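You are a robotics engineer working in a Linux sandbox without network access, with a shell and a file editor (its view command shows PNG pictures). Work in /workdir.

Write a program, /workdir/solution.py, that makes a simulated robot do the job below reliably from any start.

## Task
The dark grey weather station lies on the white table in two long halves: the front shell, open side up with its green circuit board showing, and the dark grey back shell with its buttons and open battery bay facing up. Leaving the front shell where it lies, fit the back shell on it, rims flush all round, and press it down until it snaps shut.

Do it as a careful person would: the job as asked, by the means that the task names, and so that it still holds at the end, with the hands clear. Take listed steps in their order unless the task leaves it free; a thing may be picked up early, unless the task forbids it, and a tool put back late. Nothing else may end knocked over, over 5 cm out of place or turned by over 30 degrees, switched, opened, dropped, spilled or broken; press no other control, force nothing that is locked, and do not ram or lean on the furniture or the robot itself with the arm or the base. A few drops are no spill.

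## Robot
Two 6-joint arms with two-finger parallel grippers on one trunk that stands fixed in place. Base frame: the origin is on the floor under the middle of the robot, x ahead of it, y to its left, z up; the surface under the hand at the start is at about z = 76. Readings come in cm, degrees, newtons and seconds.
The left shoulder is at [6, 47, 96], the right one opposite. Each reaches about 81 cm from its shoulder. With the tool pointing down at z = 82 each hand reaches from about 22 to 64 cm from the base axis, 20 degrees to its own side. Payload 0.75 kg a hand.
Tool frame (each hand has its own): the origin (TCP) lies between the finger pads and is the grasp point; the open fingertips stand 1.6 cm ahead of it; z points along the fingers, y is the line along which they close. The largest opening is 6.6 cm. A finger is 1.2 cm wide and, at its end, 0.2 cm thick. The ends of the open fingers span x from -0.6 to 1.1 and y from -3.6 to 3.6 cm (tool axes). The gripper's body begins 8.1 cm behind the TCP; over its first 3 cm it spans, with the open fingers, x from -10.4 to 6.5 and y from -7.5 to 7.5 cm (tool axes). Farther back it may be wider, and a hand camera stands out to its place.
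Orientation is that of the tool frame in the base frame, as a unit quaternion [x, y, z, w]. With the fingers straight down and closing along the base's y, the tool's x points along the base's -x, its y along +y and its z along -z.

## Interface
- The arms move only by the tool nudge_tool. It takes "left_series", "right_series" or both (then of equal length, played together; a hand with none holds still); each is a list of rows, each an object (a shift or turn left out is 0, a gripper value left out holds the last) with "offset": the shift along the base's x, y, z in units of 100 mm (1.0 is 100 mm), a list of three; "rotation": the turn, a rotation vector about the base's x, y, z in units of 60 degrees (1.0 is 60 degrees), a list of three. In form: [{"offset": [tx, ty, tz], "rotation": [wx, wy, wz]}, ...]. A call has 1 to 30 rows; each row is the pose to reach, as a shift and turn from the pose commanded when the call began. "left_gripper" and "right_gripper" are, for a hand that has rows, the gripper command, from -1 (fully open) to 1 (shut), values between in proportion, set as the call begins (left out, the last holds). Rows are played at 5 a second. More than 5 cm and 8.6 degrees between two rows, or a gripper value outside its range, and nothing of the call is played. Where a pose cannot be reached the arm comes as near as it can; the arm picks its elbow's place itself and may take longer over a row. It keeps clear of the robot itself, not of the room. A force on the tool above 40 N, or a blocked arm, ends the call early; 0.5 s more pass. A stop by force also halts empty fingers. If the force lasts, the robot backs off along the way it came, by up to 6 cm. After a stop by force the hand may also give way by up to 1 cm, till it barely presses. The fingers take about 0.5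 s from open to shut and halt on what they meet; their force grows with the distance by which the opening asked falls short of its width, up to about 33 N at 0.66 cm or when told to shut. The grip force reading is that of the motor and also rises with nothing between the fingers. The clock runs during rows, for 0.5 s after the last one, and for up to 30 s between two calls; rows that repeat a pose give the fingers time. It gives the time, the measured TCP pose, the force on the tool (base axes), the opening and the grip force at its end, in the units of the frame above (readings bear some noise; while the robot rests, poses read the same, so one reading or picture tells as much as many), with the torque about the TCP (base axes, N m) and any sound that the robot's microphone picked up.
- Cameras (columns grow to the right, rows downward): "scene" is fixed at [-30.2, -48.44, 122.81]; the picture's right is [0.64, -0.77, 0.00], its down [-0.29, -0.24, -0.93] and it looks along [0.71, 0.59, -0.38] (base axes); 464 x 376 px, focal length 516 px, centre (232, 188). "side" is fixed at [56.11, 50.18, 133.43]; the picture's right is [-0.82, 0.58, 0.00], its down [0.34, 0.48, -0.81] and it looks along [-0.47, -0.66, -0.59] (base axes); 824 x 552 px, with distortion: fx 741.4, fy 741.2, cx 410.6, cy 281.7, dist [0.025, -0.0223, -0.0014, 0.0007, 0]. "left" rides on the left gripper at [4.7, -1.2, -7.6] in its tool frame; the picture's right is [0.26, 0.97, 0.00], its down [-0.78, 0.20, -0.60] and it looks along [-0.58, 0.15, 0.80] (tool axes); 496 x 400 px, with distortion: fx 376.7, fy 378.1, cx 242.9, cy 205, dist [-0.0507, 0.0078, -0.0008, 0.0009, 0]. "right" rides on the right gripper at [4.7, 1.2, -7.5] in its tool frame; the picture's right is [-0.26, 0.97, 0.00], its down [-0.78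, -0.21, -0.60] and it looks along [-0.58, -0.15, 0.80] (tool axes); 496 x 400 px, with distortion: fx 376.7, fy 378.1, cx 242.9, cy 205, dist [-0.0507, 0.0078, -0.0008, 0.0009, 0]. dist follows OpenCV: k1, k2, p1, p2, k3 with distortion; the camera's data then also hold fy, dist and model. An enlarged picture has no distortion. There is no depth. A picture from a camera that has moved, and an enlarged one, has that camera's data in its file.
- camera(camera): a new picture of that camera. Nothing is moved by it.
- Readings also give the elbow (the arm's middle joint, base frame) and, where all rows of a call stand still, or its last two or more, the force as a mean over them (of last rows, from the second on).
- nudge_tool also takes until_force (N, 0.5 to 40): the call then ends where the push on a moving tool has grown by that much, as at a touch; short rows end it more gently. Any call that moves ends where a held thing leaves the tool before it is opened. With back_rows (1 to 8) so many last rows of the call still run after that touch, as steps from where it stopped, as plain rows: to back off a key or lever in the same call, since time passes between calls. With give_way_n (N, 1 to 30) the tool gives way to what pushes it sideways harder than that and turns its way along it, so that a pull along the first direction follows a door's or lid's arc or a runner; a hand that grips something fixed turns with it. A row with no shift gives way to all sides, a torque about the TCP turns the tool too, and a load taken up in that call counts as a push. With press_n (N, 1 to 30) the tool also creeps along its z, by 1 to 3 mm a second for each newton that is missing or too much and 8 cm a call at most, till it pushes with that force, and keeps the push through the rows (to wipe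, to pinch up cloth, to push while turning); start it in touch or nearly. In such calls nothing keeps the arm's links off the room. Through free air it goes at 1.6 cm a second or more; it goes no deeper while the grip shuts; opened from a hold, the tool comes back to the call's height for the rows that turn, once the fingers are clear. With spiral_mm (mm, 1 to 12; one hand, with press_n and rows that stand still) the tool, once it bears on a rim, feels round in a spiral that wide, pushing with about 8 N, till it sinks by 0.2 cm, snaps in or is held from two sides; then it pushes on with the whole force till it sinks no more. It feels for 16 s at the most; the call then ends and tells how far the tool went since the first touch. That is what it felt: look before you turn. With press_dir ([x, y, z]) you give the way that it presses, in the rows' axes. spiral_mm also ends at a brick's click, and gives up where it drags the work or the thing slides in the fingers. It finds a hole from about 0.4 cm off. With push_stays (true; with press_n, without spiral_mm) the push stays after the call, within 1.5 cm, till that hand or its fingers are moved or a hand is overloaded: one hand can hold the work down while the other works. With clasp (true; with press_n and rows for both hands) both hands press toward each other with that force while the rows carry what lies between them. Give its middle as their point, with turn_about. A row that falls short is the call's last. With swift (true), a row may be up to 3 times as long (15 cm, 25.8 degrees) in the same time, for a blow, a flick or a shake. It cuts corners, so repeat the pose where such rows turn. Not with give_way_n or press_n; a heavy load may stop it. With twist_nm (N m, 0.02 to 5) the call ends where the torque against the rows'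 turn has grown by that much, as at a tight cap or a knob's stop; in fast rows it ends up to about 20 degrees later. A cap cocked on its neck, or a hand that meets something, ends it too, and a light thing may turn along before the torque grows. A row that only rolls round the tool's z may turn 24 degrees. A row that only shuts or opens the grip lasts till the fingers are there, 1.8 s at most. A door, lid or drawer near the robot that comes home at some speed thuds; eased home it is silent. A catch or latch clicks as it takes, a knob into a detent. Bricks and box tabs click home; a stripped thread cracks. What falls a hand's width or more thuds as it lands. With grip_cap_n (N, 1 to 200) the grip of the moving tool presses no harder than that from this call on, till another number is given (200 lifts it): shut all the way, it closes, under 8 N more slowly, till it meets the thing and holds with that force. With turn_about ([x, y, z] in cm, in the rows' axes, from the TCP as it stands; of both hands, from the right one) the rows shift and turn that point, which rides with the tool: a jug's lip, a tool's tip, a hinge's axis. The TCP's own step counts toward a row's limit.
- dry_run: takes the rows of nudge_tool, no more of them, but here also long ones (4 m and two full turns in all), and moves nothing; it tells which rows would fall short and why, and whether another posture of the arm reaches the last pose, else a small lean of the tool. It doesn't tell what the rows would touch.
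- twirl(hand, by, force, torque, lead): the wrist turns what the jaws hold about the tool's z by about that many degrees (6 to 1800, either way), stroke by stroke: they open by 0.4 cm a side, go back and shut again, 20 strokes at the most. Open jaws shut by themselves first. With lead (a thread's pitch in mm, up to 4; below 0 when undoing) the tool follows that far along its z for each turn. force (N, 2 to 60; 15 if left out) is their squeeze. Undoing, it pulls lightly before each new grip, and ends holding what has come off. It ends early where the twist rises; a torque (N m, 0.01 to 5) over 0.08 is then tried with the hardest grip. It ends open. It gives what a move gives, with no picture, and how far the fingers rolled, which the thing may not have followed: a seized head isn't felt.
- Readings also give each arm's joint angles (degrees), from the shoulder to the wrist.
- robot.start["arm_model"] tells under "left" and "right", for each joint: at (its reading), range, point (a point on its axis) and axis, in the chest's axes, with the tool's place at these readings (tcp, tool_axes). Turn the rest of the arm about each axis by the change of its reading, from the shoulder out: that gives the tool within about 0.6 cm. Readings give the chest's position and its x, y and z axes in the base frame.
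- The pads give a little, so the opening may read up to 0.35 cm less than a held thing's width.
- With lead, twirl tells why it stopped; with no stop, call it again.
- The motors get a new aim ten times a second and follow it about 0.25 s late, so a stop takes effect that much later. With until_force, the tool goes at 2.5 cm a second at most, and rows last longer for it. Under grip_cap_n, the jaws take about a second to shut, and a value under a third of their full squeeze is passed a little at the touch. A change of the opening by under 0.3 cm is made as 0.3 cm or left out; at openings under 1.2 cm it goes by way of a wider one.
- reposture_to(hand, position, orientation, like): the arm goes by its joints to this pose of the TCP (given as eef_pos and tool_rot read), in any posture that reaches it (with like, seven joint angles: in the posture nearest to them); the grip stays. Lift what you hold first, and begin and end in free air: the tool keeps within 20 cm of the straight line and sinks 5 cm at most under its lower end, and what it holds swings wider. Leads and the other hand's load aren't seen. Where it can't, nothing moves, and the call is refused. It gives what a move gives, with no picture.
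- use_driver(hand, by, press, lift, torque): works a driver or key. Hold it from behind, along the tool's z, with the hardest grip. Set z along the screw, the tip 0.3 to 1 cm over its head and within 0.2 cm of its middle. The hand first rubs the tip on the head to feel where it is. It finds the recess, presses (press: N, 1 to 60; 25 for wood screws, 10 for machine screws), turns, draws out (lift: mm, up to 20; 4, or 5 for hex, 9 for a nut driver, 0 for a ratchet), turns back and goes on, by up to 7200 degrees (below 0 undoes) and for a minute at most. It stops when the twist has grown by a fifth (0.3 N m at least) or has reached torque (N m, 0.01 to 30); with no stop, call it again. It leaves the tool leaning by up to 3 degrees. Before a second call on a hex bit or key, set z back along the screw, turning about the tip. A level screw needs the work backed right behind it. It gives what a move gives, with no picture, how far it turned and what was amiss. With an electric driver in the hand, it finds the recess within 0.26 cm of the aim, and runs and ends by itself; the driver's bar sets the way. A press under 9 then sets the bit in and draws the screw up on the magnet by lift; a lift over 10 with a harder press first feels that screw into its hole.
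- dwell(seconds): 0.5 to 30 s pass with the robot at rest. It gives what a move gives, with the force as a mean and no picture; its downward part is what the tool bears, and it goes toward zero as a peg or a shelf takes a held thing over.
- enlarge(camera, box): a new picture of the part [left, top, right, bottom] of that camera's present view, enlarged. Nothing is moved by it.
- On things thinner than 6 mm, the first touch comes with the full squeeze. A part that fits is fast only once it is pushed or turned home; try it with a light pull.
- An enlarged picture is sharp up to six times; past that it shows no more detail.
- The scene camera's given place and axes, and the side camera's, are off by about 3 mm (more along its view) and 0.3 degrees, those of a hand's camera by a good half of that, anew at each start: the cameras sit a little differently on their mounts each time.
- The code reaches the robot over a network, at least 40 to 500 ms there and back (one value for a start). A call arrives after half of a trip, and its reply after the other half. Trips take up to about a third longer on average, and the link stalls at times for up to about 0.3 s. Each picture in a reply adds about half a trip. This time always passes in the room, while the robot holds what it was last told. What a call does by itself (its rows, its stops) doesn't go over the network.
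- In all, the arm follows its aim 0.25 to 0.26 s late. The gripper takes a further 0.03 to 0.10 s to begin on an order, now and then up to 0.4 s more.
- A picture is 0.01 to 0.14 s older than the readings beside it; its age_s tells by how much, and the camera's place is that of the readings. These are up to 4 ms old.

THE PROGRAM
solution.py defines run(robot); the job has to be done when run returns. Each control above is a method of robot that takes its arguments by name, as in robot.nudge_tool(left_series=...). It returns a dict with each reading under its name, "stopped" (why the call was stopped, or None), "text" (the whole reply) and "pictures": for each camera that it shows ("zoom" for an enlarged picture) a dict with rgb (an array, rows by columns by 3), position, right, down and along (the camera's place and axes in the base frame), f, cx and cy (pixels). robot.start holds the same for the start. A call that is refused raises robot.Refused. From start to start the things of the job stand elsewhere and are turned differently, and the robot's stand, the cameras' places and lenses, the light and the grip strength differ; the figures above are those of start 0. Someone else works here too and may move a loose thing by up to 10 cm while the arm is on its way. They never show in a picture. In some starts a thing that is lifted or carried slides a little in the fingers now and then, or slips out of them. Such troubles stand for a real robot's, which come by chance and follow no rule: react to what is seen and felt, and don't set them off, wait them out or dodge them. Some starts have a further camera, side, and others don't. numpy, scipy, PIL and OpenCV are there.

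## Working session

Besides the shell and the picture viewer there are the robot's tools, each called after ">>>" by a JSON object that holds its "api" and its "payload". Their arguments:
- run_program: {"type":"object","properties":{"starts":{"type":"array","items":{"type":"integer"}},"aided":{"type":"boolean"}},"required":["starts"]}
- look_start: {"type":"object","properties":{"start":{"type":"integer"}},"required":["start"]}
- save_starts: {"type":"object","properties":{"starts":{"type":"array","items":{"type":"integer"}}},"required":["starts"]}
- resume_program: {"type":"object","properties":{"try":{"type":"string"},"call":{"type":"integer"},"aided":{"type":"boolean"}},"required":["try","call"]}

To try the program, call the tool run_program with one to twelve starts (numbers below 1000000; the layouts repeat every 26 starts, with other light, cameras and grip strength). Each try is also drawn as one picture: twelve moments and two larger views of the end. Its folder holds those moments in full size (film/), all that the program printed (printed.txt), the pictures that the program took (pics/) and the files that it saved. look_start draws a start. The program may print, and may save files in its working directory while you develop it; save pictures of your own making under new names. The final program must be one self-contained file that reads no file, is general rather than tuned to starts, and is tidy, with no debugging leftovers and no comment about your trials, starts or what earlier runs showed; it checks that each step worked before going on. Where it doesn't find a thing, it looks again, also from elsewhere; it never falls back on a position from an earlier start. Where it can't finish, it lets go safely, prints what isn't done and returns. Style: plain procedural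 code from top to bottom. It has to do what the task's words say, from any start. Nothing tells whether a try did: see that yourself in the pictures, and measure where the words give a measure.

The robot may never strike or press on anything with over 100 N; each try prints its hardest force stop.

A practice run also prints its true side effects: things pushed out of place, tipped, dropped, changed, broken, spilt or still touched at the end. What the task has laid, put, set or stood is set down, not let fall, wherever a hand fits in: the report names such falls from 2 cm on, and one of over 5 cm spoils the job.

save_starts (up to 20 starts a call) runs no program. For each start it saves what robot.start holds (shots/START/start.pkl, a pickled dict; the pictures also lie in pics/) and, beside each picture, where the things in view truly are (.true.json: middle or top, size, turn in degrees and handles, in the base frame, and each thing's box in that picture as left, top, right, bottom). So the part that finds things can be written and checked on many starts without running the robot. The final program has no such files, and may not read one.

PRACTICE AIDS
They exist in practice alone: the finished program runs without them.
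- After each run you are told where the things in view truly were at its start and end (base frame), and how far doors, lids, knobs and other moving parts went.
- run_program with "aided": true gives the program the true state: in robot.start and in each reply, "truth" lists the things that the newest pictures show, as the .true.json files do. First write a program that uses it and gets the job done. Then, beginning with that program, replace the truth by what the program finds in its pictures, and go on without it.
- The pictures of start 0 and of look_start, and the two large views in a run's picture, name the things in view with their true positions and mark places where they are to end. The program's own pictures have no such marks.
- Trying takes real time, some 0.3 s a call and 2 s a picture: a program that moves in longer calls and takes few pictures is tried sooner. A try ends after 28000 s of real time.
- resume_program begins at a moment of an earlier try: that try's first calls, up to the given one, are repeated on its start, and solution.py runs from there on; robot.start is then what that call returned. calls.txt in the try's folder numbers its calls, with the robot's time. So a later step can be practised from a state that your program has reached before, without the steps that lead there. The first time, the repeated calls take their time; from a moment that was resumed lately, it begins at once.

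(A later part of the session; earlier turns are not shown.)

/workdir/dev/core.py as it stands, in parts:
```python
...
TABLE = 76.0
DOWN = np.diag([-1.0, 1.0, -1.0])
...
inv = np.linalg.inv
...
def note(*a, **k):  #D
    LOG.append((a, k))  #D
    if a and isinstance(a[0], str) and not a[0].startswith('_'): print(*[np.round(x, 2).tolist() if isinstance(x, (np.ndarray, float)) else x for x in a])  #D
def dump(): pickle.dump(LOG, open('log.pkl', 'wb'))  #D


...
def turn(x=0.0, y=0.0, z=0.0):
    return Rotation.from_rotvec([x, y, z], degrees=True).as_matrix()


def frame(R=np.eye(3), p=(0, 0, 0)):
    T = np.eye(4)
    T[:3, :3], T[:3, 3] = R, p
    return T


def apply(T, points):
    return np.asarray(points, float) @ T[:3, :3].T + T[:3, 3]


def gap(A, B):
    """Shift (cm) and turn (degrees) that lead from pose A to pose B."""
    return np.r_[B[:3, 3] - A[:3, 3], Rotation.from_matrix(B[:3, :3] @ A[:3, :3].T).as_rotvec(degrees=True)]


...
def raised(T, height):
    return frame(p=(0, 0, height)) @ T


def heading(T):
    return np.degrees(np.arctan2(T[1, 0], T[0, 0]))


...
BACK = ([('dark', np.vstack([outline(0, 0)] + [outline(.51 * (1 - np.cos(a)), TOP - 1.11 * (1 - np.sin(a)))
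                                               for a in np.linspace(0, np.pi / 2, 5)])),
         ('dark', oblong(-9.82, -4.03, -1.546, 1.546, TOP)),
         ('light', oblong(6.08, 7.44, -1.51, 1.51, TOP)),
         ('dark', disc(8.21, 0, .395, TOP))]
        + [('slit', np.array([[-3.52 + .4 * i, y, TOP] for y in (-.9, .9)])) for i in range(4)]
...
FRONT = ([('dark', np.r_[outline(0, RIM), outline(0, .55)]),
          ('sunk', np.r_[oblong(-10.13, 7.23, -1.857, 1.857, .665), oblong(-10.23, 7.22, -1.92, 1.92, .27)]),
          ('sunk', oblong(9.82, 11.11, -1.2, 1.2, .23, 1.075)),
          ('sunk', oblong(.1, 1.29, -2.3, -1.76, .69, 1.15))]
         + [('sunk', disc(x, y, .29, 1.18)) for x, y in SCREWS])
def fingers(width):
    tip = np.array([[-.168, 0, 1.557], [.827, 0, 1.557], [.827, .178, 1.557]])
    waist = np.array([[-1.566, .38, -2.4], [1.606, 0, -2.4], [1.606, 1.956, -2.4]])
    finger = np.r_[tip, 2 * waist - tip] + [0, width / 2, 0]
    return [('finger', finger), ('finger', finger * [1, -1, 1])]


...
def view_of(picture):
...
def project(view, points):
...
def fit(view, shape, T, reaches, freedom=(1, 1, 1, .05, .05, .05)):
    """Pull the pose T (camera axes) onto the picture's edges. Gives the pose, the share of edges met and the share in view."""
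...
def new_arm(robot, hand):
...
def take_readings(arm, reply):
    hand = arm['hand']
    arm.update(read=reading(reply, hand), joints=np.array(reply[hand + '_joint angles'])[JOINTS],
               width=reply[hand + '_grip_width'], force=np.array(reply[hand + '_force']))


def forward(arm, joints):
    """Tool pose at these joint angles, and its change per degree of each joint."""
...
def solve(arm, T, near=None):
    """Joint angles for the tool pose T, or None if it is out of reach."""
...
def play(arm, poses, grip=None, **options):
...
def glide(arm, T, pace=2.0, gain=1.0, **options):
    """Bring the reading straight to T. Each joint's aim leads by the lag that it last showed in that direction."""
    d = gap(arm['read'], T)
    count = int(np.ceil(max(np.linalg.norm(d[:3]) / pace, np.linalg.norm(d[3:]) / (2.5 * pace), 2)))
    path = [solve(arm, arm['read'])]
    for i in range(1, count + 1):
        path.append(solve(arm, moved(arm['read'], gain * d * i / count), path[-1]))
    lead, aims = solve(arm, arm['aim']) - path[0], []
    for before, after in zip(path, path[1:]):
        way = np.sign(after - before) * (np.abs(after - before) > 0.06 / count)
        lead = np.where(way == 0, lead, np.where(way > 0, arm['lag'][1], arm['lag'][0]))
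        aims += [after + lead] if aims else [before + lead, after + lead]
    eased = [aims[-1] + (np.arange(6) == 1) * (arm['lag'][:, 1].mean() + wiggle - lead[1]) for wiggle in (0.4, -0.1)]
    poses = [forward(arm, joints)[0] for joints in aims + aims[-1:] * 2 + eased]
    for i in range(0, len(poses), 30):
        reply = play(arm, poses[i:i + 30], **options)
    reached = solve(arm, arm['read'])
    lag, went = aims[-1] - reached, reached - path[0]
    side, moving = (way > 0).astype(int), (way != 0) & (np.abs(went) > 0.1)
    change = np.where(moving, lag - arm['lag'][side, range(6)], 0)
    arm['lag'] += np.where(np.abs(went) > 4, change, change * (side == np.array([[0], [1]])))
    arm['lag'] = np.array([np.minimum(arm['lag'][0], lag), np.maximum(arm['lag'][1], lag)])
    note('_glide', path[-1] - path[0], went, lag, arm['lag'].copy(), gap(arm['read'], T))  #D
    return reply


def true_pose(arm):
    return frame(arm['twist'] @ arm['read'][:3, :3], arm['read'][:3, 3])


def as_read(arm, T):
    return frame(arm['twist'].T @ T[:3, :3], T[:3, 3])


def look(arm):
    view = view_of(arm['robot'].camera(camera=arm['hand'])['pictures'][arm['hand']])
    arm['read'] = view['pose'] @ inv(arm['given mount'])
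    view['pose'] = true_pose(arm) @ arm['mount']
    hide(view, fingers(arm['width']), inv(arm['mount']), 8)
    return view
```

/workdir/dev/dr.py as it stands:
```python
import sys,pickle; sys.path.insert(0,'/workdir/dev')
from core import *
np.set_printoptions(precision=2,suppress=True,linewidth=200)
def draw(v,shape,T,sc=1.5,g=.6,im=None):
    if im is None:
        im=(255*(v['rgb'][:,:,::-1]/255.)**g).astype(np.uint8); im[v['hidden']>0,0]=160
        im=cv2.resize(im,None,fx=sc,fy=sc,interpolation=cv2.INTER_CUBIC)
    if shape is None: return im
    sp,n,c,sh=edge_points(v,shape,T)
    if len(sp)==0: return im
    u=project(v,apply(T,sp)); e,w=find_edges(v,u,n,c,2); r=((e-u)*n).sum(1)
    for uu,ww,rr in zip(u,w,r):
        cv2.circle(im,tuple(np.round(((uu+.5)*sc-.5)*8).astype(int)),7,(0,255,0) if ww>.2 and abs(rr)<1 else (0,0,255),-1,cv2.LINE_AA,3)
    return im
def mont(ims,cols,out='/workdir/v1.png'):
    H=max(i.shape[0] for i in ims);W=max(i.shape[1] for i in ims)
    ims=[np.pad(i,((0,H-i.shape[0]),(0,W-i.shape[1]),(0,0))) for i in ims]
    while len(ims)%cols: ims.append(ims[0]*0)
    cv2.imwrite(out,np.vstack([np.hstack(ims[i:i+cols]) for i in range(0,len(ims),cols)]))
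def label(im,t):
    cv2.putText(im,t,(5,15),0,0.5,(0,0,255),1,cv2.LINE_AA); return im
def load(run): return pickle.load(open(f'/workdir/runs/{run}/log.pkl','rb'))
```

>>> {"api": "run_program", "payload": {"starts": [4], "aided": true}}

```text
start 4: the program ran to its end; ended at 217 s after 99 calls; force stops 0; side effects: none; picture: runs/009_start4/film.png
truly, at the start (base frame, cm): grey station front shell middle [33.5, -14.3, 76.7], turned -89.0 degrees; grey station alarm button middle [33.2, 10.5, 77.8], slid to -0.0 (shut 0.0, open 0.1); grey station hour button middle [34.4, 10.5, 77.8], slid to -0.0 (shut 0.0, open 0.1); grey station unit button middle [35.6, 10.5, 77.8], slid to -0.0 (shut 0.0, open 0.1); grey station back shell middle [35.0, 15.0, 77.0], turned -90.0 degrees; grey station channel button middle [36.8, 10.5, 77.7], slid to -0.0 (shut 0.0, open 0.1); grey station second battery slot spring middle [34.3, 19.4, 77.0], slid to -0.0 (shut 0.0, open 0.2); grey station first battery slot spring middle [35.8, 24.3, 77.0], slid to -0.0 (shut 0.0, open 0.2); grey station talk button middle [33.6, -26.2, 76.8], slid to -0.0 (shut 0.0, open 0.1); cross-head screwdriver middle [53.0, 14.5, 76.9], turned -70.0 degrees; plastic pry tool middle [48.8, 0.9, 76.3], turned -94.0 degrees; circuit brush middle [48.8, -35.3, 76.9], turned 86.0 degrees; stand cord middle [56.6, -40.8, 76.5]; sensor channel switch middle [62.4, 27.4, 78.9], slid to 0.0 (shut 0.0, open 1.6); sensor send button middle [65.2, 24.1, 78.7], slid to -0.0 (shut 0.0, open 0.1); tester button middle [50.4, 43.4, 78.4], slid to -0.0 (shut 0.0, open 0.1)
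truly, at the end (base frame, cm): grey station front shell middle [33.5, -14.3, 76.7], turned -89.0 degrees; grey station channel button middle [36.8, 10.5, 77.7], slid to -0.0 (shut 0.0, open 0.1); grey station unit button middle [35.6, 10.5, 77.8], slid to -0.0 (shut 0.0, open 0.1); grey station hour button middle [34.4, 10.5, 77.8], slid to -0.0 (shut 0.0, open 0.1); grey station alarm button middle [33.2, 10.5, 77.8], slid to -0.0 (shut 0.0, open 0.1); plastic pry tool middle [48.8, 0.9, 76.3], turned -94.0 degrees; grey station back shell middle [35.0, 15.0, 77.0], turned -90.0 degrees; grey station second battery slot spring middle [34.3, 19.4, 77.0], slid to -0.0 (shut 0.0, open 0.2); grey station talk button middle [33.6, -26.2, 76.8], slid to -0.0 (shut 0.0, open 0.1); cross-head screwdriver middle [53.0, 14.5, 76.9], turned -70.0 degrees; grey station first battery slot spring middle [35.8, 24.3, 77.0], slid to -0.0 (shut 0.0, open 0.2); circuit brush middle [48.8, -35.3, 76.9], turned 86.0 degrees; weather station stand middle [67.8, 7.4, 78.9], turned -134.0 degrees; stand cord middle [56.6, -40.8, 76.5]; sensor send button middle [65.2, 24.1, 78.7], slid to -0.0 (shut 0.0, open 0.1); charger second slot spring middle [61.8, -49.7, 78.3], slid to -0.0 (shut 0.0, open 0.2)
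truly, parts that move: grey station alarm button slides from 0 (shut) to 1 (open) mm: -0 at the start, -0 to -0 on the way, -0 at the end; grey station hour button slides from 0 (shut) to 1 (open) mm: -0 at the start, -0 to -0 on the way, -0 at the end; grey station unit button slides from 0 (shut) to 1 (open) mm: -0 at the start, -0 to -0 on the way, -0 at the end; grey station channel button slides from 0 (shut) to 1 (open) mm: -0 at the start, -0 to -0 on the way, -0 at the end; grey station second battery slot spring slides from 0 (shut) to 2 (open) mm: -0 at the start, -0 to -0 on the way, -0 at the end; grey station first battery slot spring slides from 0 (shut) to 2 (open) mm: -0 at the start, -0 to -0 on the way, -0 at the end; grey station talk button slides from 0 (shut) to 1 (open) mm: -0 at the start, -0 to -0 on the way, -0 at the end; sensor channel switch slides from 0 (shut) to 16 (open) mm: 0 at the start, 0 to 0 on the way, 0 at the end
0.20/0.53 0.21/0.40 0.14/0.49 0.11/0.29 0.07/0.34 0.06/0.38
0.41/0.74 0.09/0.61 0.13/0.16 0.08/0.18 0.10/0.29 0.07/0.33
0.08/0.30 0.10/0.49 0.08/0.39 0.07/0.26 0.06/0.40 0.08/0.24
0.11/0.33 0.09/0.24 0.05/0.35 0.05/0.29 0.14/0.37 0.13/0.24
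0.15/0.31 0.05/0.26 0.15/0.45 0.10/0.25 0.05/0.15 0.11/0.42
0.24/0.22 0.17/0.42 0.06/0.22 0.14/0.17 0.29/0.56 0.07/0.15
0.14/0.19 0.12/0.05 0.08/0.42 0.05/0.45 0.06/0.35 0.05/0.51
0.17/0.44 0.19/0.26 0.06/0.31 0.11/0.19 0.16/0.26 0.11/0.24
lag [[0.56, -1.01, 0.15, 0.33, -2.5, -0.67], [0.6, 0.71, 0.67, 0.33, -2.3, -0.52]]
0.56/0.52 0.34/0.79 0.12/0.07 0.11/0.30 0.11/0.40 0.09/0.47
0.18/0.50 0.04/0.26 0.08/0.08 0.19/0.47 0.09/0.17 0.09/0.08
0.04/0.26 0.05/0.26 0.08/0.14 0.03/0.41 0.08/0.46 0.16/0.31
0.18/0.21 0.20/0.30 0.24/0.32 0.17/0.24 0.06/0.21 0.12/0.29
0.15/0.25 0.14/0.28 0.22/0.76 0.28/0.60 0.17/0.29 0.18/0.38
0.27/0.23 0.31/0.34 0.13/0.16 0.07/0.41 0.09/0.25 0.06/0.18
0.12/0.22 0.04/0.33 0.18/0.71 0.07/0.37 0.21/0.31 0.13/0.32
0.05/0.40 0.09/0.47 0.10/0.21 0.04/0.12 0.15/0.14 0.20/0.24
lag [[0.36, -2.14, -0.04, -1.46, -1.31, 0.9], [0.54, 0.25, 0.32, -1.29, -1.21, 1.21]]
```

```bash
cd /workdir/dev; cat > t9.py <<'EOF'
from dr import *
class R: start=pickle.load(open('/workdir/shots/4/start.pkl','rb'))
arm=new_arm(R,'left'); log=load(sys.argv[1])
rows=[]
for a,k in log:
    if a[0]=='_play' and a[1]=='left':
        r=a[4]; take_readings(arm,r); q=solve(arm,arm['read']); qa=solve(arm,a[2][-3]); T,J=forward(arm,q)
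        rows.append(np.r_[qa,q,arm['joints']])
rows=np.array(rows)
for i in range(56,80):
    X=rows[i]-np.tile(rows[56,6:12],3)
    print(' | '.join(f'{X[j]:5.2f} {X[6+j]:5.2f} {X[12+j]:5.2f}' for j in range(6)))
EOF
python t9.py 009_start4
```

```text
 0.45  0.00 -0.02 |  0.44  0.00  0.01 | -0.41  0.00  0.07 | -1.46  0.00  0.03 | -1.16  0.00 -0.07 |  1.33  0.00 -0.02
 0.45  0.09  0.08 |  0.63  0.20  0.21 | -0.54 -0.12 -0.13 | -1.72 -0.60 -0.57 | -1.44 -0.30 -0.27 |  1.85  0.97  0.98
 0.31  0.08  0.08 | -0.63  0.20  0.11 | -0.58 -0.23 -0.13 | -1.40 -0.45 -0.47 | -1.27 -0.09 -0.17 |  1.39  0.83  0.68
 0.25 -0.01 -0.02 | -0.60  0.10  0.11 | -0.53 -0.15 -0.23 | -1.30 -0.17 -0.27 | -1.27 -0.34 -0.27 |  1.25  0.30  0.28
 0.26 -0.01 -0.02 |  0.64  0.11  0.11 | -0.54 -0.08 -0.23 | -1.42 -0.22 -0.17 | -1.07  0.03  0.13 |  1.53  0.45  0.38
 0.27 -0.07 -0.12 |  0.74  0.28  0.31 | -0.61 -0.23 -0.23 | -1.51 -0.36 -0.27 | -1.25 -0.12 -0.07 |  1.69  0.62  0.58
 0.32 -0.11 -0.12 | -1.80  0.18  0.21 |  0.58  0.54  0.57 | -1.13  0.27  0.23 | -2.44 -1.27 -1.27 |  2.50  1.34  1.38
 0.41 -0.09 -0.12 | -0.74  0.17  0.21 |  0.63  0.52  0.57 | -1.36  0.26  0.23 | -2.46 -1.26 -1.27 |  2.57  1.36  1.28
 0.47 -0.04 -0.02 | -0.75  0.13  0.11 |  0.70  0.71  0.67 | -1.58  0.15  0.13 | -2.50 -1.28 -1.27 |  2.62  1.30  1.38
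 0.48  0.04 -0.02 | -0.71  0.14  0.11 |  0.24  0.60  0.67 | -1.71 -0.31 -0.27 | -2.52 -1.28 -1.37 |  2.73  1.34  1.38
 0.44  0.06 -0.02 | -0.73  0.09  0.11 |  0.25  0.75  0.67 | -1.47 -0.37 -0.37 | -2.53 -1.80 -1.77 |  2.80  1.79  1.68
 0.23 -0.06 -0.12 | -0.68  0.07  0.11 |  0.13  0.41  0.37 | -1.18  0.19  0.23 | -2.14 -0.82 -0.77 |  2.45  1.37  1.28
-0.24 -0.69 -0.72 | -2.94 -0.88 -0.89 |  2.62  2.50  2.47 |  0.56  2.00  1.93 | -3.66 -2.42 -2.37 |  1.16 -0.21 -0.12
-0.06 -0.64 -0.62 | -3.01 -0.90 -0.89 |  2.72  2.73  2.77 |  0.51  1.93  1.93 | -3.59 -2.19 -2.17 |  1.39  0.06  0.08
 0.03 -0.33 -0.32 | -1.90 -0.93 -0.89 |  2.37  2.66  2.67 |  0.51  1.84  1.83 | -3.70 -2.17 -2.27 |  1.41  0.20  0.28
-0.14 -0.46 -0.52 | -1.91 -0.94 -0.99 |  2.34  2.46  2.47 |  0.59  2.14  2.13 | -3.83 -2.29 -2.27 |  1.32  0.14  0.08
-0.19 -0.56 -0.62 | -1.90 -0.97 -0.99 |  2.58  2.66  2.67 |  0.42  1.97  1.93 | -3.86 -2.52 -2.47 |  1.27 -0.09 -0.22
-0.17 -0.59 -0.62 | -1.88 -1.01 -0.99 |  2.55  2.76  2.67 |  0.39  1.77  1.73 | -3.71 -2.52 -2.47 |  1.41  0.33  0.38
-0.09 -0.55 -0.62 | -0.26 -0.55 -0.49 |  1.49  1.66  1.67 | -0.62  0.75  0.83 | -2.62 -1.26 -1.17 |  2.17  1.22  1.08
-0.06 -0.48 -0.52 | -2.79 -0.58 -0.59 |  1.68  1.61  1.57 | -0.48  0.77  0.73 | -2.93 -1.65 -1.57 |  2.07  1.14  1.18
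-0.08 -0.52 -0.52 | -2.91 -0.84 -0.89 |  1.82  1.84  1.87 | -0.35  1.23  1.13 | -2.75 -1.86 -1.87 |  2.03  0.37  0.48
-0.08 -0.57 -0.52 | -0.46 -0.67 -0.69 |  1.78  1.93  1.97 | -0.59  0.75  0.63 | -2.40 -1.08 -1.17 |  2.61  1.37  1.48
-0.03 -0.51 -0.52 | -1.77 -0.77 -0.69 |  1.65  1.54  1.37 | -0.45  0.86  0.93 | -2.67 -1.11 -0.97 |  2.07  0.93  0.88
-0.03 -0.48 -0.52 | -1.70 -0.74 -0.69 |  1.85  1.67  1.67 | -0.39  0.87  0.93 | -2.92 -1.68 -1.67 |  2.30  1.25  1.08
```

```bash
cd /workdir/dev; cat e3.py | tail -25; cat t6.py | head -30; python - <<'EOF'
import pickle
d=pickle.load(open('/workdir/runs/006_start4/log.pkl','rb')); print(type(d),len(d), len(d[1]), d[1][0][:2] if isinstance(d,tuple) else '')
EOF
```

```text
    T = np.eye(4); T[:3, :3] = R; T[:3, 3] = p; return T
def run(robot):
    init(robot); log = []
    import builtins
    def mv(h, p, R, **kw):
        pr = builtins.print; builtins.print = lambda *a, **k: None
        r = go(h, p, R, **kw); builtins.print = pr
        log.append(('move', h, frame(R, p), {k: v for k, v in r.items() if k not in ('pictures', 'truth')}))
    def pic(c, box=None):
        r = robot.camera(camera=c) if box is None else robot.enlarge(camera=c, box=box)
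        log.append(('pic', c, list(r['pictures'].values())[0]))
    log.append(('start', {k: v for k, v in robot.start.items()}))
    mv('right', [33, -30, 96], rv([0, 0, 90]) @ DOWN); pic('right')
    R0 = rv([0, 0, -90]) @ rv([0, -30, 0]) @ DOWN; p0 = np.array([33.5, 2, 84])
    mv('left', p0 + [0, 0, 6], R0); mv('left', p0, R0); pic('left')
    for ax in range(6):
        amp = [.8, .8, 1.2, 2, 2, 2][ax]
        for i, a in enumerate([.25, .5, .75, 1, .9, .75, .5, .25, 0, -.25, -.5, -.75, -1, -.5, 0]):
            d = np.zeros(6); d[ax] = a * amp
            mv('left', p0 + d[:3], rv(d[3:]) @ R0, hold=0)
            if i in (3, 8, 12, 14): pic('left')
    for g in (-.5, 0, .5, 1):
        mv('left', p0 + [10, 10, 6], R0, left_gripper=g, hold=4); pic('left')
    pic('scene'); pic('side')
    keep('log', log)
import sys,glob,pickle,re; sys.path.insert(0,'dev')
from vis0 import *
exec(open('dev/kin.py').read())
np.set_printoptions(precision=2,suppress=True,linewidth=200)
for f in sorted(glob.glob(sys.argv[1]+'/log.pkl')):
    st,log=pickle.load(open(f,'rb')); k=kin_setup(st,'left'); D={}
    for name,qs,r in log:
        H=frame(Rot.from_quat(r['left_tool_rot']).as_matrix(),r['left_eef_pos'])
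        q,_=solve_arm(k,H,qs[-1]); D.setdefault(name,[]).append(np.r_[q-qs[-1],gap(forward(k,qs[-1])[0],H)])
    for n,a in D.items():
        a=np.array(a); print(n,'mean',a.mean(0)[:6],'sd same',a[1:5].std(0),'\n      sd shifted',a[5:].std(0))
    print(np.array(D['slow'])[:,:6].T)Traceback (most recent call last):
  File "<stdin>", line 2, in <module>
FileNotFoundError: [Errno 2] No such file or directory: '/workdir/runs/006_start4/log.pkl'
```

```bash
cd /workdir; ls runs/006_start4 runs/007_start4; python dev/t6.py runs/007_start4 | head -12; cd dev; python - <<'EOF'
from dr import *
log=pickle.load(open('/workdir/runs/005_start4/log.pkl','rb'))
class R: start=log[0][1]
arm=new_arm(R,'left'); mv=[e for e in log[1:] if e[0]=='move' and e[1]=='left']
take_readings(arm,mv[1][3]); q0=solve(arm,arm['read'])
for e in mv[2+60:2+90]:
    take_readings(arm,e[3]); q=solve(arm,arm['read'])-q0; qa=solve(arm,e[2])-q0
    print(' | '.join(f'{qa[j]:5.2f} {q[j]:5.2f}' for j in range(6)))
EOF
```

```text
runs/006_start4:
calls.txt
film
film.png
pics
printed.txt
solution.py

runs/007_start4:
calls.txt
film
film.png
log.pkl
pics
printed.txt
solution.py
fast mean [-0.34 -0.38  0.56  1.37  1.8  -0.84] sd same [0.12 0.27 0.37 0.14 0.13 0.14 0.11 0.15 0.08 0.1  0.15 0.15] 
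      sd shifted [0.12 0.19 0.33 0.17 0.3  0.3  0.11 0.08 0.11 0.11 0.14 0.08]
slow mean [-0.29 -0.26  0.36  1.31  1.77 -0.9 ] sd same [0.03 0.09 0.14 0.09 0.21 0.05 0.02 0.03 0.03 0.11 0.1  0.11] 
      sd shifted [0.05 0.11 0.17 0.18 0.17 0.24 0.05 0.03 0.07 0.06 0.08 0.15]
dither mean [-0.46  0.93  0.02  1.17  1.34 -1.14] sd same [0.07 0.16 0.09 0.2  0.24 0.21 0.08 0.05 0.15 0.25 0.23 0.1 ] 
      sd shifted [0.11 0.16 0.21 0.21 0.26 0.23 0.11 0.04 0.18 0.13 0.09 0.11]
buzz mean [-0.43  1.03  0.09  1.32  1.34 -1.19] sd same [0.11 0.04 0.18 0.08 0.15 0.07 0.07 0.1  0.08 0.11 0.07 0.04] 
      sd shifted [0.05 0.2  0.26 0.14 0.15 0.25 0.04 0.08 0.11 0.13 0.13 0.14]
ease mean [-0.34 -0.27  0.43  1.4   1.7  -1.06] sd same [0.01 0.08 0.19 0.03 0.19 0.1  0.03 0.04 0.03 0.06 0.1  0.08] 
      sd shifted [0.08 0.08 0.14 0.23 0.24 0.24 0.07 0.03 0.04 0.06 0.24 0.15]
still mean [-0.35 -0.12  0.14  1.44  1.67 -0.94] sd same [0.02 0.04 0.1  0.03 0.06 0.02 0.03 0.01 0.01 0.   0.   0.  ] 
      sd shifted [0. 0. 0. 0. 0. 0. 0. 0. 0. 0. 0. 0.]
 0.26 -0.17 |  0.65  1.26 |  0.23  0.62 | -0.57  0.46 | -1.28  0.19 |  0.78 -0.05
 0.11 -0.17 |  0.80  1.23 | -0.04  0.64 | -0.26  0.50 | -0.73  0.10 |  0.68 -0.10
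-0.04 -0.18 |  0.95  1.21 | -0.30  0.17 |  0.04  0.33 | -0.18  0.94 |  0.59  0.14
-0.20 -0.63 |  1.10  1.22 | -0.56 -0.15 |  0.34  1.35 |  0.37  1.80 |  0.51 -0.62
-0.14 -0.62 |  1.04  1.22 | -0.46 -0.38 |  0.22  1.24 |  0.15  1.88 |  0.54 -0.47
-0.04 -0.51 |  0.95  1.21 | -0.30 -0.40 |  0.04  0.88 | -0.18  1.29 |  0.59 -0.07
 0.11 -0.50 |  0.80  1.19 | -0.04 -0.34 | -0.26  0.97 | -0.73  1.14 |  0.68 -0.17
 0.26 -0.49 |  0.65  1.24 |  0.23 -0.07 | -0.57  1.04 | -1.28  0.50 |  0.78 -0.43
 0.41 -0.36 |  0.51  1.25 |  0.49  0.28 | -0.89  0.98 | -1.83 -0.01 |  0.88 -0.53
 0.56 -0.18 |  0.37  1.23 |  0.75  0.40 | -1.22  0.38 | -2.38 -0.49 |  1.00 -0.79
 0.72  0.10 |  0.23  1.22 |  1.00  0.44 | -1.55 -0.56 | -2.93 -0.96 |  1.13  0.25
 0.87  0.20 |  0.10  1.19 |  1.26  0.94 | -1.89 -0.49 | -3.49 -1.65 |  1.26 -0.02
 1.03  0.27 | -0.04  1.19 |  1.52  0.97 | -2.24 -0.53 | -4.04 -1.92 |  1.41 -0.16
 0.72  0.36 |  0.23  1.18 |  1.00  1.03 | -1.55 -0.52 | -2.93 -1.65 |  1.13 -0.02
 0.41  0.07 |  0.51  1.14 |  0.49  0.98 | -0.89 -0.06 | -1.83 -0.60 |  0.88 -0.07
 0.50  0.04 |  0.43  1.16 |  0.64  0.87 | -1.08  0.05 | -2.15 -0.48 |  1.53 -0.13
 0.59  0.01 |  0.35  1.16 |  0.78  0.85 | -1.28  0.29 | -2.46 -0.76 |  2.18  0.18
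 0.68  0.05 |  0.27  1.12 |  0.93  0.85 | -1.48 -0.43 | -2.77 -0.81 |  2.85  1.68
 0.77  0.12 |  0.19  1.13 |  1.07  0.88 | -1.70 -0.47 | -3.09 -1.32 |  3.52  2.07
 0.73  0.16 |  0.22  1.12 |  1.01  0.87 | -1.61 -0.53 | -2.96 -1.36 |  3.25  2.32
 0.68  0.13 |  0.27  1.08 |  0.93  1.01 | -1.48  0.19 | -2.77 -1.45 |  2.85  1.12
 0.59  0.11 |  0.35  1.11 |  0.78  0.87 | -1.28 -0.38 | -2.46 -0.77 |  2.18  1.37
 0.50 -0.04 |  0.43  1.08 |  0.64  0.86 | -1.08 -0.06 | -2.15 -0.48 |  1.53  0.39
 0.41 -0.05 |  0.51  1.09 |  0.49  0.87 | -0.89  0.48 | -1.83 -0.45 |  0.88 -0.44
 0.32 -0.07 |  0.59  1.10 |  0.33  0.59 | -0.71  0.32 | -1.51  0.21 |  0.25 -0.47
 0.24 -0.05 |  0.68  1.01 |  0.18  0.75 | -0.54  0.48 | -1.19 -0.06 | -0.38 -0.66
 0.15 -0.17 |  0.76  1.02 |  0.03  0.49 | -0.37  0.66 | -0.87  0.46 | -1.00 -1.74
 0.06 -0.23 |  0.85  1.07 | -0.13  0.29 | -0.21  0.70 | -0.54  0.95 | -1.62 -2.11
 0.24 -0.26 |  0.68  1.04 |  0.18  0.29 | -0.54  0.48 | -1.19  0.69 | -0.38 -1.36
 0.41 -0.21 |  0.51  1.03 |  0.49  0.24 | -0.89  0.13 | -1.83  0.38 |  0.88 -0.19
```

```bash
cd /workdir/dev; python - <<'EOF'
s=open('core.py').read()
s=s.replace('''    eased = [aims[-1] + (np.arange(6) == 1) * (arm['lag'][:, 1].mean() + wiggle - lead[1]) for wiggle in (0.4, -0.1)]
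    poses = [forward(arm, joints)[0] for joints in aims + aims[-1:] * 2 + eased]
''','''    poses = [forward(arm, joints)[0] for joints in aims + aims[-1:]]
''')
s=s.replace('''    side, moving = (way > 0).astype(int), (way != 0) & (np.abs(went) > 0.1)
    change = np.where(moving, lag - arm['lag'][side, range(6)], 0)
    arm['lag'] += np.where(np.abs(went) > 4, change, change * (side == np.array([[0], [1]])))
    arm['lag'] = np.array([np.minimum(arm['lag'][0], lag), np.maximum(arm['lag'][1], lag)])
''','''    side = (way > 0).astype(int)
    surprise = (lag - arm['lag'][side, range(6)]) * (way != 0)
    own_side = side == np.array([[0], [1]])
    arm['lag'] += surprise * (np.where(own_side, 1, 0.6) if count > 3 else np.where(own_side, 0.6, 0.2))
''')
s+='''

def locate(view, shape, guess, spread):
    """The best fit of the shape within about spread cm of the guess: its pose, the share of edges met and the share in view."""
    start = inv(view['pose']) @ guess
    scale = view['focal'][0] / max(start[2, 3], 5)
    reaches = [max(2, round(scale * r)) for r in (1.1, .8, .5, .3)] + [3, 2]
    offsets = sorted(((x, y, 0) for x in range(-spread, spread + 1) for y in range(-spread, spread + 1)), key=np.linalg.norm)
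    best = start, 0, 0
    for offset in offsets:
        best = max(best, fit(view, shape, start @ frame(p=offset), reaches), key=lambda found: found[1])
        if best[1] > 0.88:
            break
    T, score, shown = fit(view, shape, best[0], (3, 2, 2))
    note('_fit', view, 'back' if shape is BACK else 'front', T, score, shown, start)  #D
    return view['pose'] @ T, score, shown


def level(arm, T, normal):
    """Take the tilt of a shell that lies on the table as the hand's own error. Gives the shell's pose without it."""
    fix = Rotation.align_vectors([[0, 0, 1]], [T[:3, :3] @ normal])[0].as_matrix()
    arm['twist'] = fix @ arm['twist']
    tcp = arm['read'][:3, 3]
    return frame(fix, tcp - fix @ tcp) @ T


def check_mount(arm, view):
    T, score, _ = fit(dict(view, hidden=0 * view['hidden']), fingers(arm['width']), inv(arm['mount']), (14, 10, 6, 4, 3, 2, 2), (.3, .3, .3, 1e-5, 1e-5, 1e-5))
    note('mount', arm['hand'], score, inv(T)[:3, 3])  #D
    if score > arm.get('mount score', 0.8):
        arm['mount'], arm['mount score'] = inv(T), score


def grip_pose(lean, back=0.0):
    """Tool pose in the shell's axes for a grip across the narrow end, drawn back along the fingers."""
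    R = turn(y=-lean) @ DOWN
    return frame(R, [-11.15, 0, 0.25] - R @ [0.827, 0, 1.557 + back])
'''
open('core.py','w').write(s)
EOF
cat > e6.py <<'EOF'


def tru(robot, name):
    t = [t for t in robot.start['truth'] if t['name'] == f'grey station {name} shell'][0]
    return frame(turn(z=t['yaw']), [*t['centre'][:2], TABLE])
def zoom(robot, cam, p, r=16):
    v = view_of(robot.start['pictures'][cam]); c = apply(inv(v['pose']), p); u = project(v, c); k = r * v['focal'][0] / c[2]
    H, W = v['gray'].shape
    try: robot.enlarge(camera=cam, box=[int(max(0, u[0] - k)), int(max(0, u[1] - k * .7)), int(min(W, u[0] + k)), int(min(H, u[1] + k * .7))])
    except robot.Refused as e: print(e)
NB = turn(x=1.15) @ [0, 0, 1]
def run(robot):
    try: job(robot)
    finally: dump()
def job(robot):
    L = new_arm(robot, 'left'); Rr = new_arm(robot, 'right')
    check_mount(L, view_of(robot.start['pictures']['left']))
    back, front = tru(robot, 'back'), tru(robot, 'front'); lean = 25
    glide(Rr, front @ frame(turn(z=180) @ DOWN, [15.7, 0, 20]), pace=3)
    front, sc, sh = locate(look(Rr), FRONT, front, 3); front = level(Rr, front, [0, 0, 1]); note('front', sc, sh, front[:3, 3], heading(front))
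    for G, spread in ((frame(p=(-3, 0, 0)) @ grip_pose(10, 11), 3), (grip_pose(lean, 5), 1), (grip_pose(lean, 2.5), 1), (grip_pose(lean, 2.5), 1), (grip_pose(lean), 1), (grip_pose(lean), 1)):
        glide(L, as_read(L, back @ G), pace=2.5 if spread > 1 else 1)
        v = look(L); check_mount(L, v)
        back, sc, sh = locate(v, BACK, back, spread); back = level(L, back, NB)
        note('back', sc, sh, back[:3, 3], heading(back), 'off', gap(G, inv(back) @ true_pose(L)))
    play(L, [L['aim']] * 5, grip=1); note('width', L['width'])
    T, sc, sh = locate(look(L), BACK, back, 1); note('held', sc, gap(G, inv(T) @ true_pose(L)), gap(back, T))
    zoom(robot, 'side', apply(back, [-10, 0, 1]), 6); zoom(robot, 'scene', apply(back, [-10, 0, 1]), 6)
    hold = inv(true_pose(L)) @ T
    for h in (1.5, 1.5):
        glide(L, raised(L['read'], h), pace=.5)
        T, sc, sh = locate(look(L), BACK, true_pose(L) @ hold, 1); note('held', L['width'], sc, gap(G, inv(T) @ true_pose(L)), gap(back, T))
    hold = inv(true_pose(L)) @ T
    zoom(robot, 'side', T[:3, 3]); zoom(robot, 'scene', T[:3, 3])
    goal = raised(front, 3); goal[2, 3] = back[2, 3] + 3
    glide(L, as_read(L, goal @ inv(hold)), pace=1.5)
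    T, sc, sh = locate(look(L), BACK, true_pose(L) @ hold, 1); note('held', L['width'], sc, gap(G, inv(T) @ true_pose(L)), gap(goal, T))
    T, sc, sh = locate(look(Rr), BACK, raised(front, 3), 3); note('seen', sc, sh, gap(np.eye(4), inv(front) @ T))
EOF
cat core.py e6.py > ../solution.py
```

```text
(no output)
```

>>> {"api": "run_program", "payload": {"starts": [4], "aided": true}}

```text
start 4: the program ran to its end; ended at 34 s after 27 calls; force stops 0; side effects: station front was pushed out of place; station back is still touched; picture: runs/010_start4/film.png
truly, at the start (base frame, cm): grey station front shell middle [33.5, -14.3, 76.7], turned -89.0 degrees; grey station alarm button middle [33.2, 10.5, 77.8], slid to -0.0 (shut 0.0, open 0.1); grey station hour button middle [34.4, 10.5, 77.8], slid to -0.0 (shut 0.0, open 0.1); grey station unit button middle [35.6, 10.5, 77.8], slid to -0.0 (shut 0.0, open 0.1); grey station back shell middle [35.0, 15.0, 77.0], turned -90.0 degrees; grey station channel button middle [36.8, 10.5, 77.7], slid to -0.0 (shut 0.0, open 0.1); grey station second battery slot spring middle [34.3, 19.4, 77.0], slid to -0.0 (shut 0.0, open 0.2); grey station first battery slot spring middle [35.8, 24.3, 77.0], slid to -0.0 (shut 0.0, open 0.2); grey station talk button middle [33.6, -26.2, 76.8], slid to -0.0 (shut 0.0, open 0.1); cross-head screwdriver middle [53.0, 14.5, 76.9], turned -70.0 degrees; plastic pry tool middle [48.8, 0.9, 76.3], turned -94.0 degrees; circuit brush middle [48.8, -35.3, 76.9], turned 86.0 degrees; stand cord middle [56.6, -40.8, 76.5]; sensor channel switch middle [62.4, 27.4, 78.9], slid to 0.0 (shut 0.0, open 1.6); sensor send button middle [65.2, 24.1, 78.7], slid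 to -0.0 (shut 0.0, open 0.1); tester button middle [50.4, 43.4, 78.4], slid to -0.0 (shut 0.0, open 0.1)
truly, at the end (base frame, cm): grey station front shell middle [32.7, -37.0, 76.7], turned -89.0 degrees; grey station first battery slot spring middle [33.9, -4.3, 79.6], slid to -0.0 (shut 0.0, open 0.2); grey station second battery slot spring middle [32.2, -9.2, 79.1], slid to -0.0 (shut 0.0, open 0.2); grey station back shell middle [32.8, -13.6, 78.5], turned -92.0 degrees; grey station unit button middle [33.3, -18.2, 78.7], slid to -0.0 (shut 0.0, open 0.1); grey station hour button middle [32.1, -18.1, 78.8], slid to -0.0 (shut 0.0, open 0.1); grey station channel button middle [34.5, -18.2, 78.6], slid to -0.0 (shut 0.0, open 0.1); grey station alarm button middle [30.9, -18.1, 78.9], slid to -0.0 (shut 0.0, open 0.1); plastic pry tool middle [48.8, 0.9, 76.3], turned -94.0 degrees; circuit brush middle [48.8, -35.3, 76.9], turned 86.0 degrees; grey station talk button middle [32.8, -48.8, 76.8], slid to -0.0 (shut 0.0, open 0.1); cross-head screwdriver middle [53.0, 14.5, 76.9], turned -70.0 degrees; stand cord middle [56.6, -40.8, 76.5]; weather station stand middle [67.8, 7.4, 78.9], turned -134.0 degrees; screw tray middle [67.0, -38.5, 76.8], turned -95.0 degrees; sensor send button middle [65.2, 24.1, 78.7], slid to -0.0 (shut 0.0, open 0.1)
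truly, parts that move: grey station alarm button slides from 0 (shut) to 1 (open) mm: -0 at the start, -0 to -0 on the way, -0 at the end; grey station hour button slides from 0 (shut) to 1 (open) mm: -0 at the start, -0 to -0 on the way, -0 at the end; grey station unit button slides from 0 (shut) to 1 (open) mm: -0 at the start, -0 to -0 on the way, -0 at the end; grey station channel button slides from 0 (shut) to 1 (open) mm: -0 at the start, -0 to -0 on the way, -0 at the end; grey station second battery slot spring slides from 0 (shut) to 2 (open) mm: -0 at the start, -0 to -0 on the way, -0 at the end; grey station first battery slot spring slides from 0 (shut) to 2 (open) mm: -0 at the start, -0 to -0 on the way, -0 at the end; grey station talk button slides from 0 (shut) to 1 (open) mm: -0 at the start, -0 to -0 on the way, -0 at the end; sensor channel switch slides from 0 (shut) to 16 (open) mm: 0 at the start, 0 to 0 on the way, 0 at the end
mount left 1.0 [4.81, -1.39, -7.93]
front 0.99 1.0 [33.42, -14.11, 75.76] -89.55
mount left 0.93 [4.81, -1.39, -7.93]
back 0.95 1.0 [34.99, 14.95, 75.53] -88.83 off [-0.16, -0.31, 0.88, 0.11, -3.18, -1.54]
mount left 1.0 [4.81, -1.39, -7.93]
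back 0.93 1.0 [34.29, 14.63, 75.68] -90.03 off [-0.49, 0.02, -0.11, 0.85, 1.65, 1.32]
mount left 1.0 [4.81, -1.39, -7.93]
back 0.86 1.0 [34.16, 14.61, 75.73] -90.29 off [-0.18, -0.3, -0.19, 0.05, 0.05, 0.52]
mount left 1.0 [4.81, -1.39, -7.93]
back 0.9 1.0 [34.16, 14.65, 75.74] -90.25 off [0.08, -0.44, 0.01, -0.86, -0.1, -0.26]
mount left 0.97 [4.8, -1.39, -7.92]
back 0.81 0.97 [34.14, 14.48, 75.8] -90.34 off [-0.25, -0.23, 0.08, -0.17, 0.49, -0.03]
mount left 1.0 [4.8, -1.39, -7.93]
back 0.83 0.98 [34.13, 14.43, 75.79] -90.39 off [-0.04, -0.02, 0.18, 0.28, -0.14, 0.27]
width 5.88
held 0.82 [-0.02, -0.02, 0.19, 0.32, -0.04, 0.35] [0.02, -0.02, -0.01, -0.03, -0.16, -0.21]
held 5.88 0.75 [-0.12, -0.03, 0.12, 0.37, -4.08, 0.32] [-0.14, 0.1, 0.62, 3.8, 0.2, -0.41]
held 5.87 0.36 [-0.18, 0.08, 0.25, -1.26, 0.08, -1.26] [-0.26, -0.02, 2.56, -0.1, -0.58, 1.35]
held 5.87 0.33 [0.17, 0.0, -0.15, -1.76, -0.81, -1.72] [-0.64, 0.51, -0.36, 0.54, 0.31, 0.2]
seen 0.89 1.0 [-0.84, -0.72, 1.54, -4.28, 7.24, -2.81]
```

View /workdir/runs/010_start4/film.png

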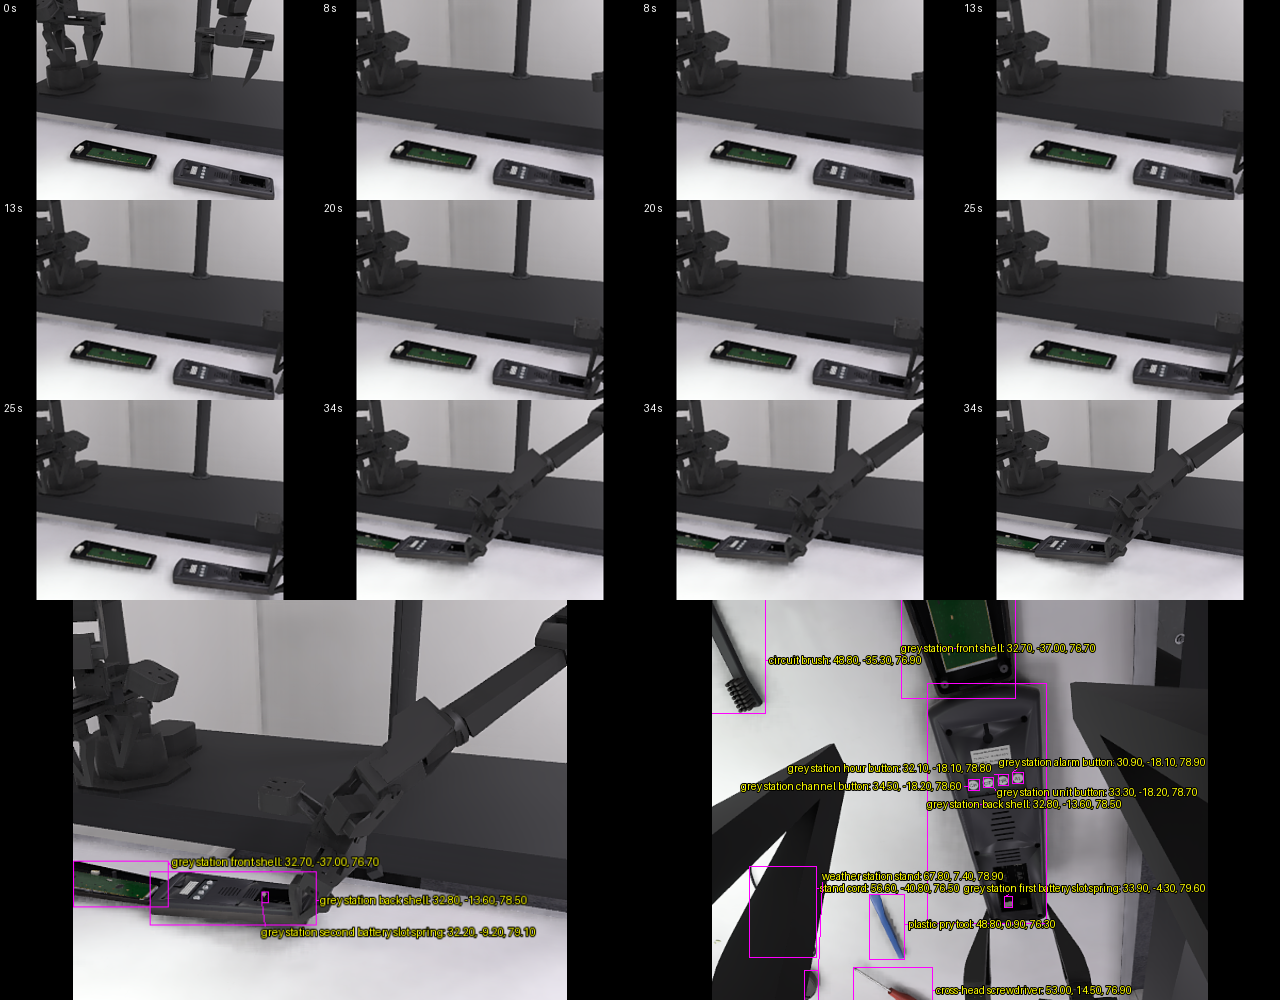

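```bash
cd /workdir/dev; cat > fits.py <<'EOF'
from dr import *
# fits.py run cols scale [indices]
log=load(sys.argv[1]); F=[a for a,k in log if a[0]=='_fit']; print(len(F))
idx=[int(i) for i in sys.argv[4:]] or range(len(F))
mont([label(draw(F[i][1],BACK if F[i][2]=='back' else FRONT,F[i][3],float(sys.argv[3])),f'{i} {F[i][2]} {F[i][4]:.2f}') for i in idx],int(sys.argv[2]))
EOF
python fits.py 010_start4 3 1.1 1 2 6 8 9 11; ls ../runs/010_start4/pics
```

```text
12
000_left.json
000_left.png
000_right.json
000_right.png
000_scene.json
000_scene.png
000_side.json
000_side.png
002_right.json
002_right.png
005_left.json
005_left.png
007_left.json
007_left.png
010_left.json
010_left.png
012_left.json
012_left.png
014_left.json
014_left.png
017_left.json
017_left.png
019_left.json
019_left.png
020_zoom.json
020_zoom.png
021_zoom.json
021_zoom.png
024_left.json
024_left.png
026_left.json
026_left.png
027_zoom.json
027_zoom.png
028_zoom.json
028_zoom.png
031_left.json
031_left.png
032_right.json
032_right.png
```

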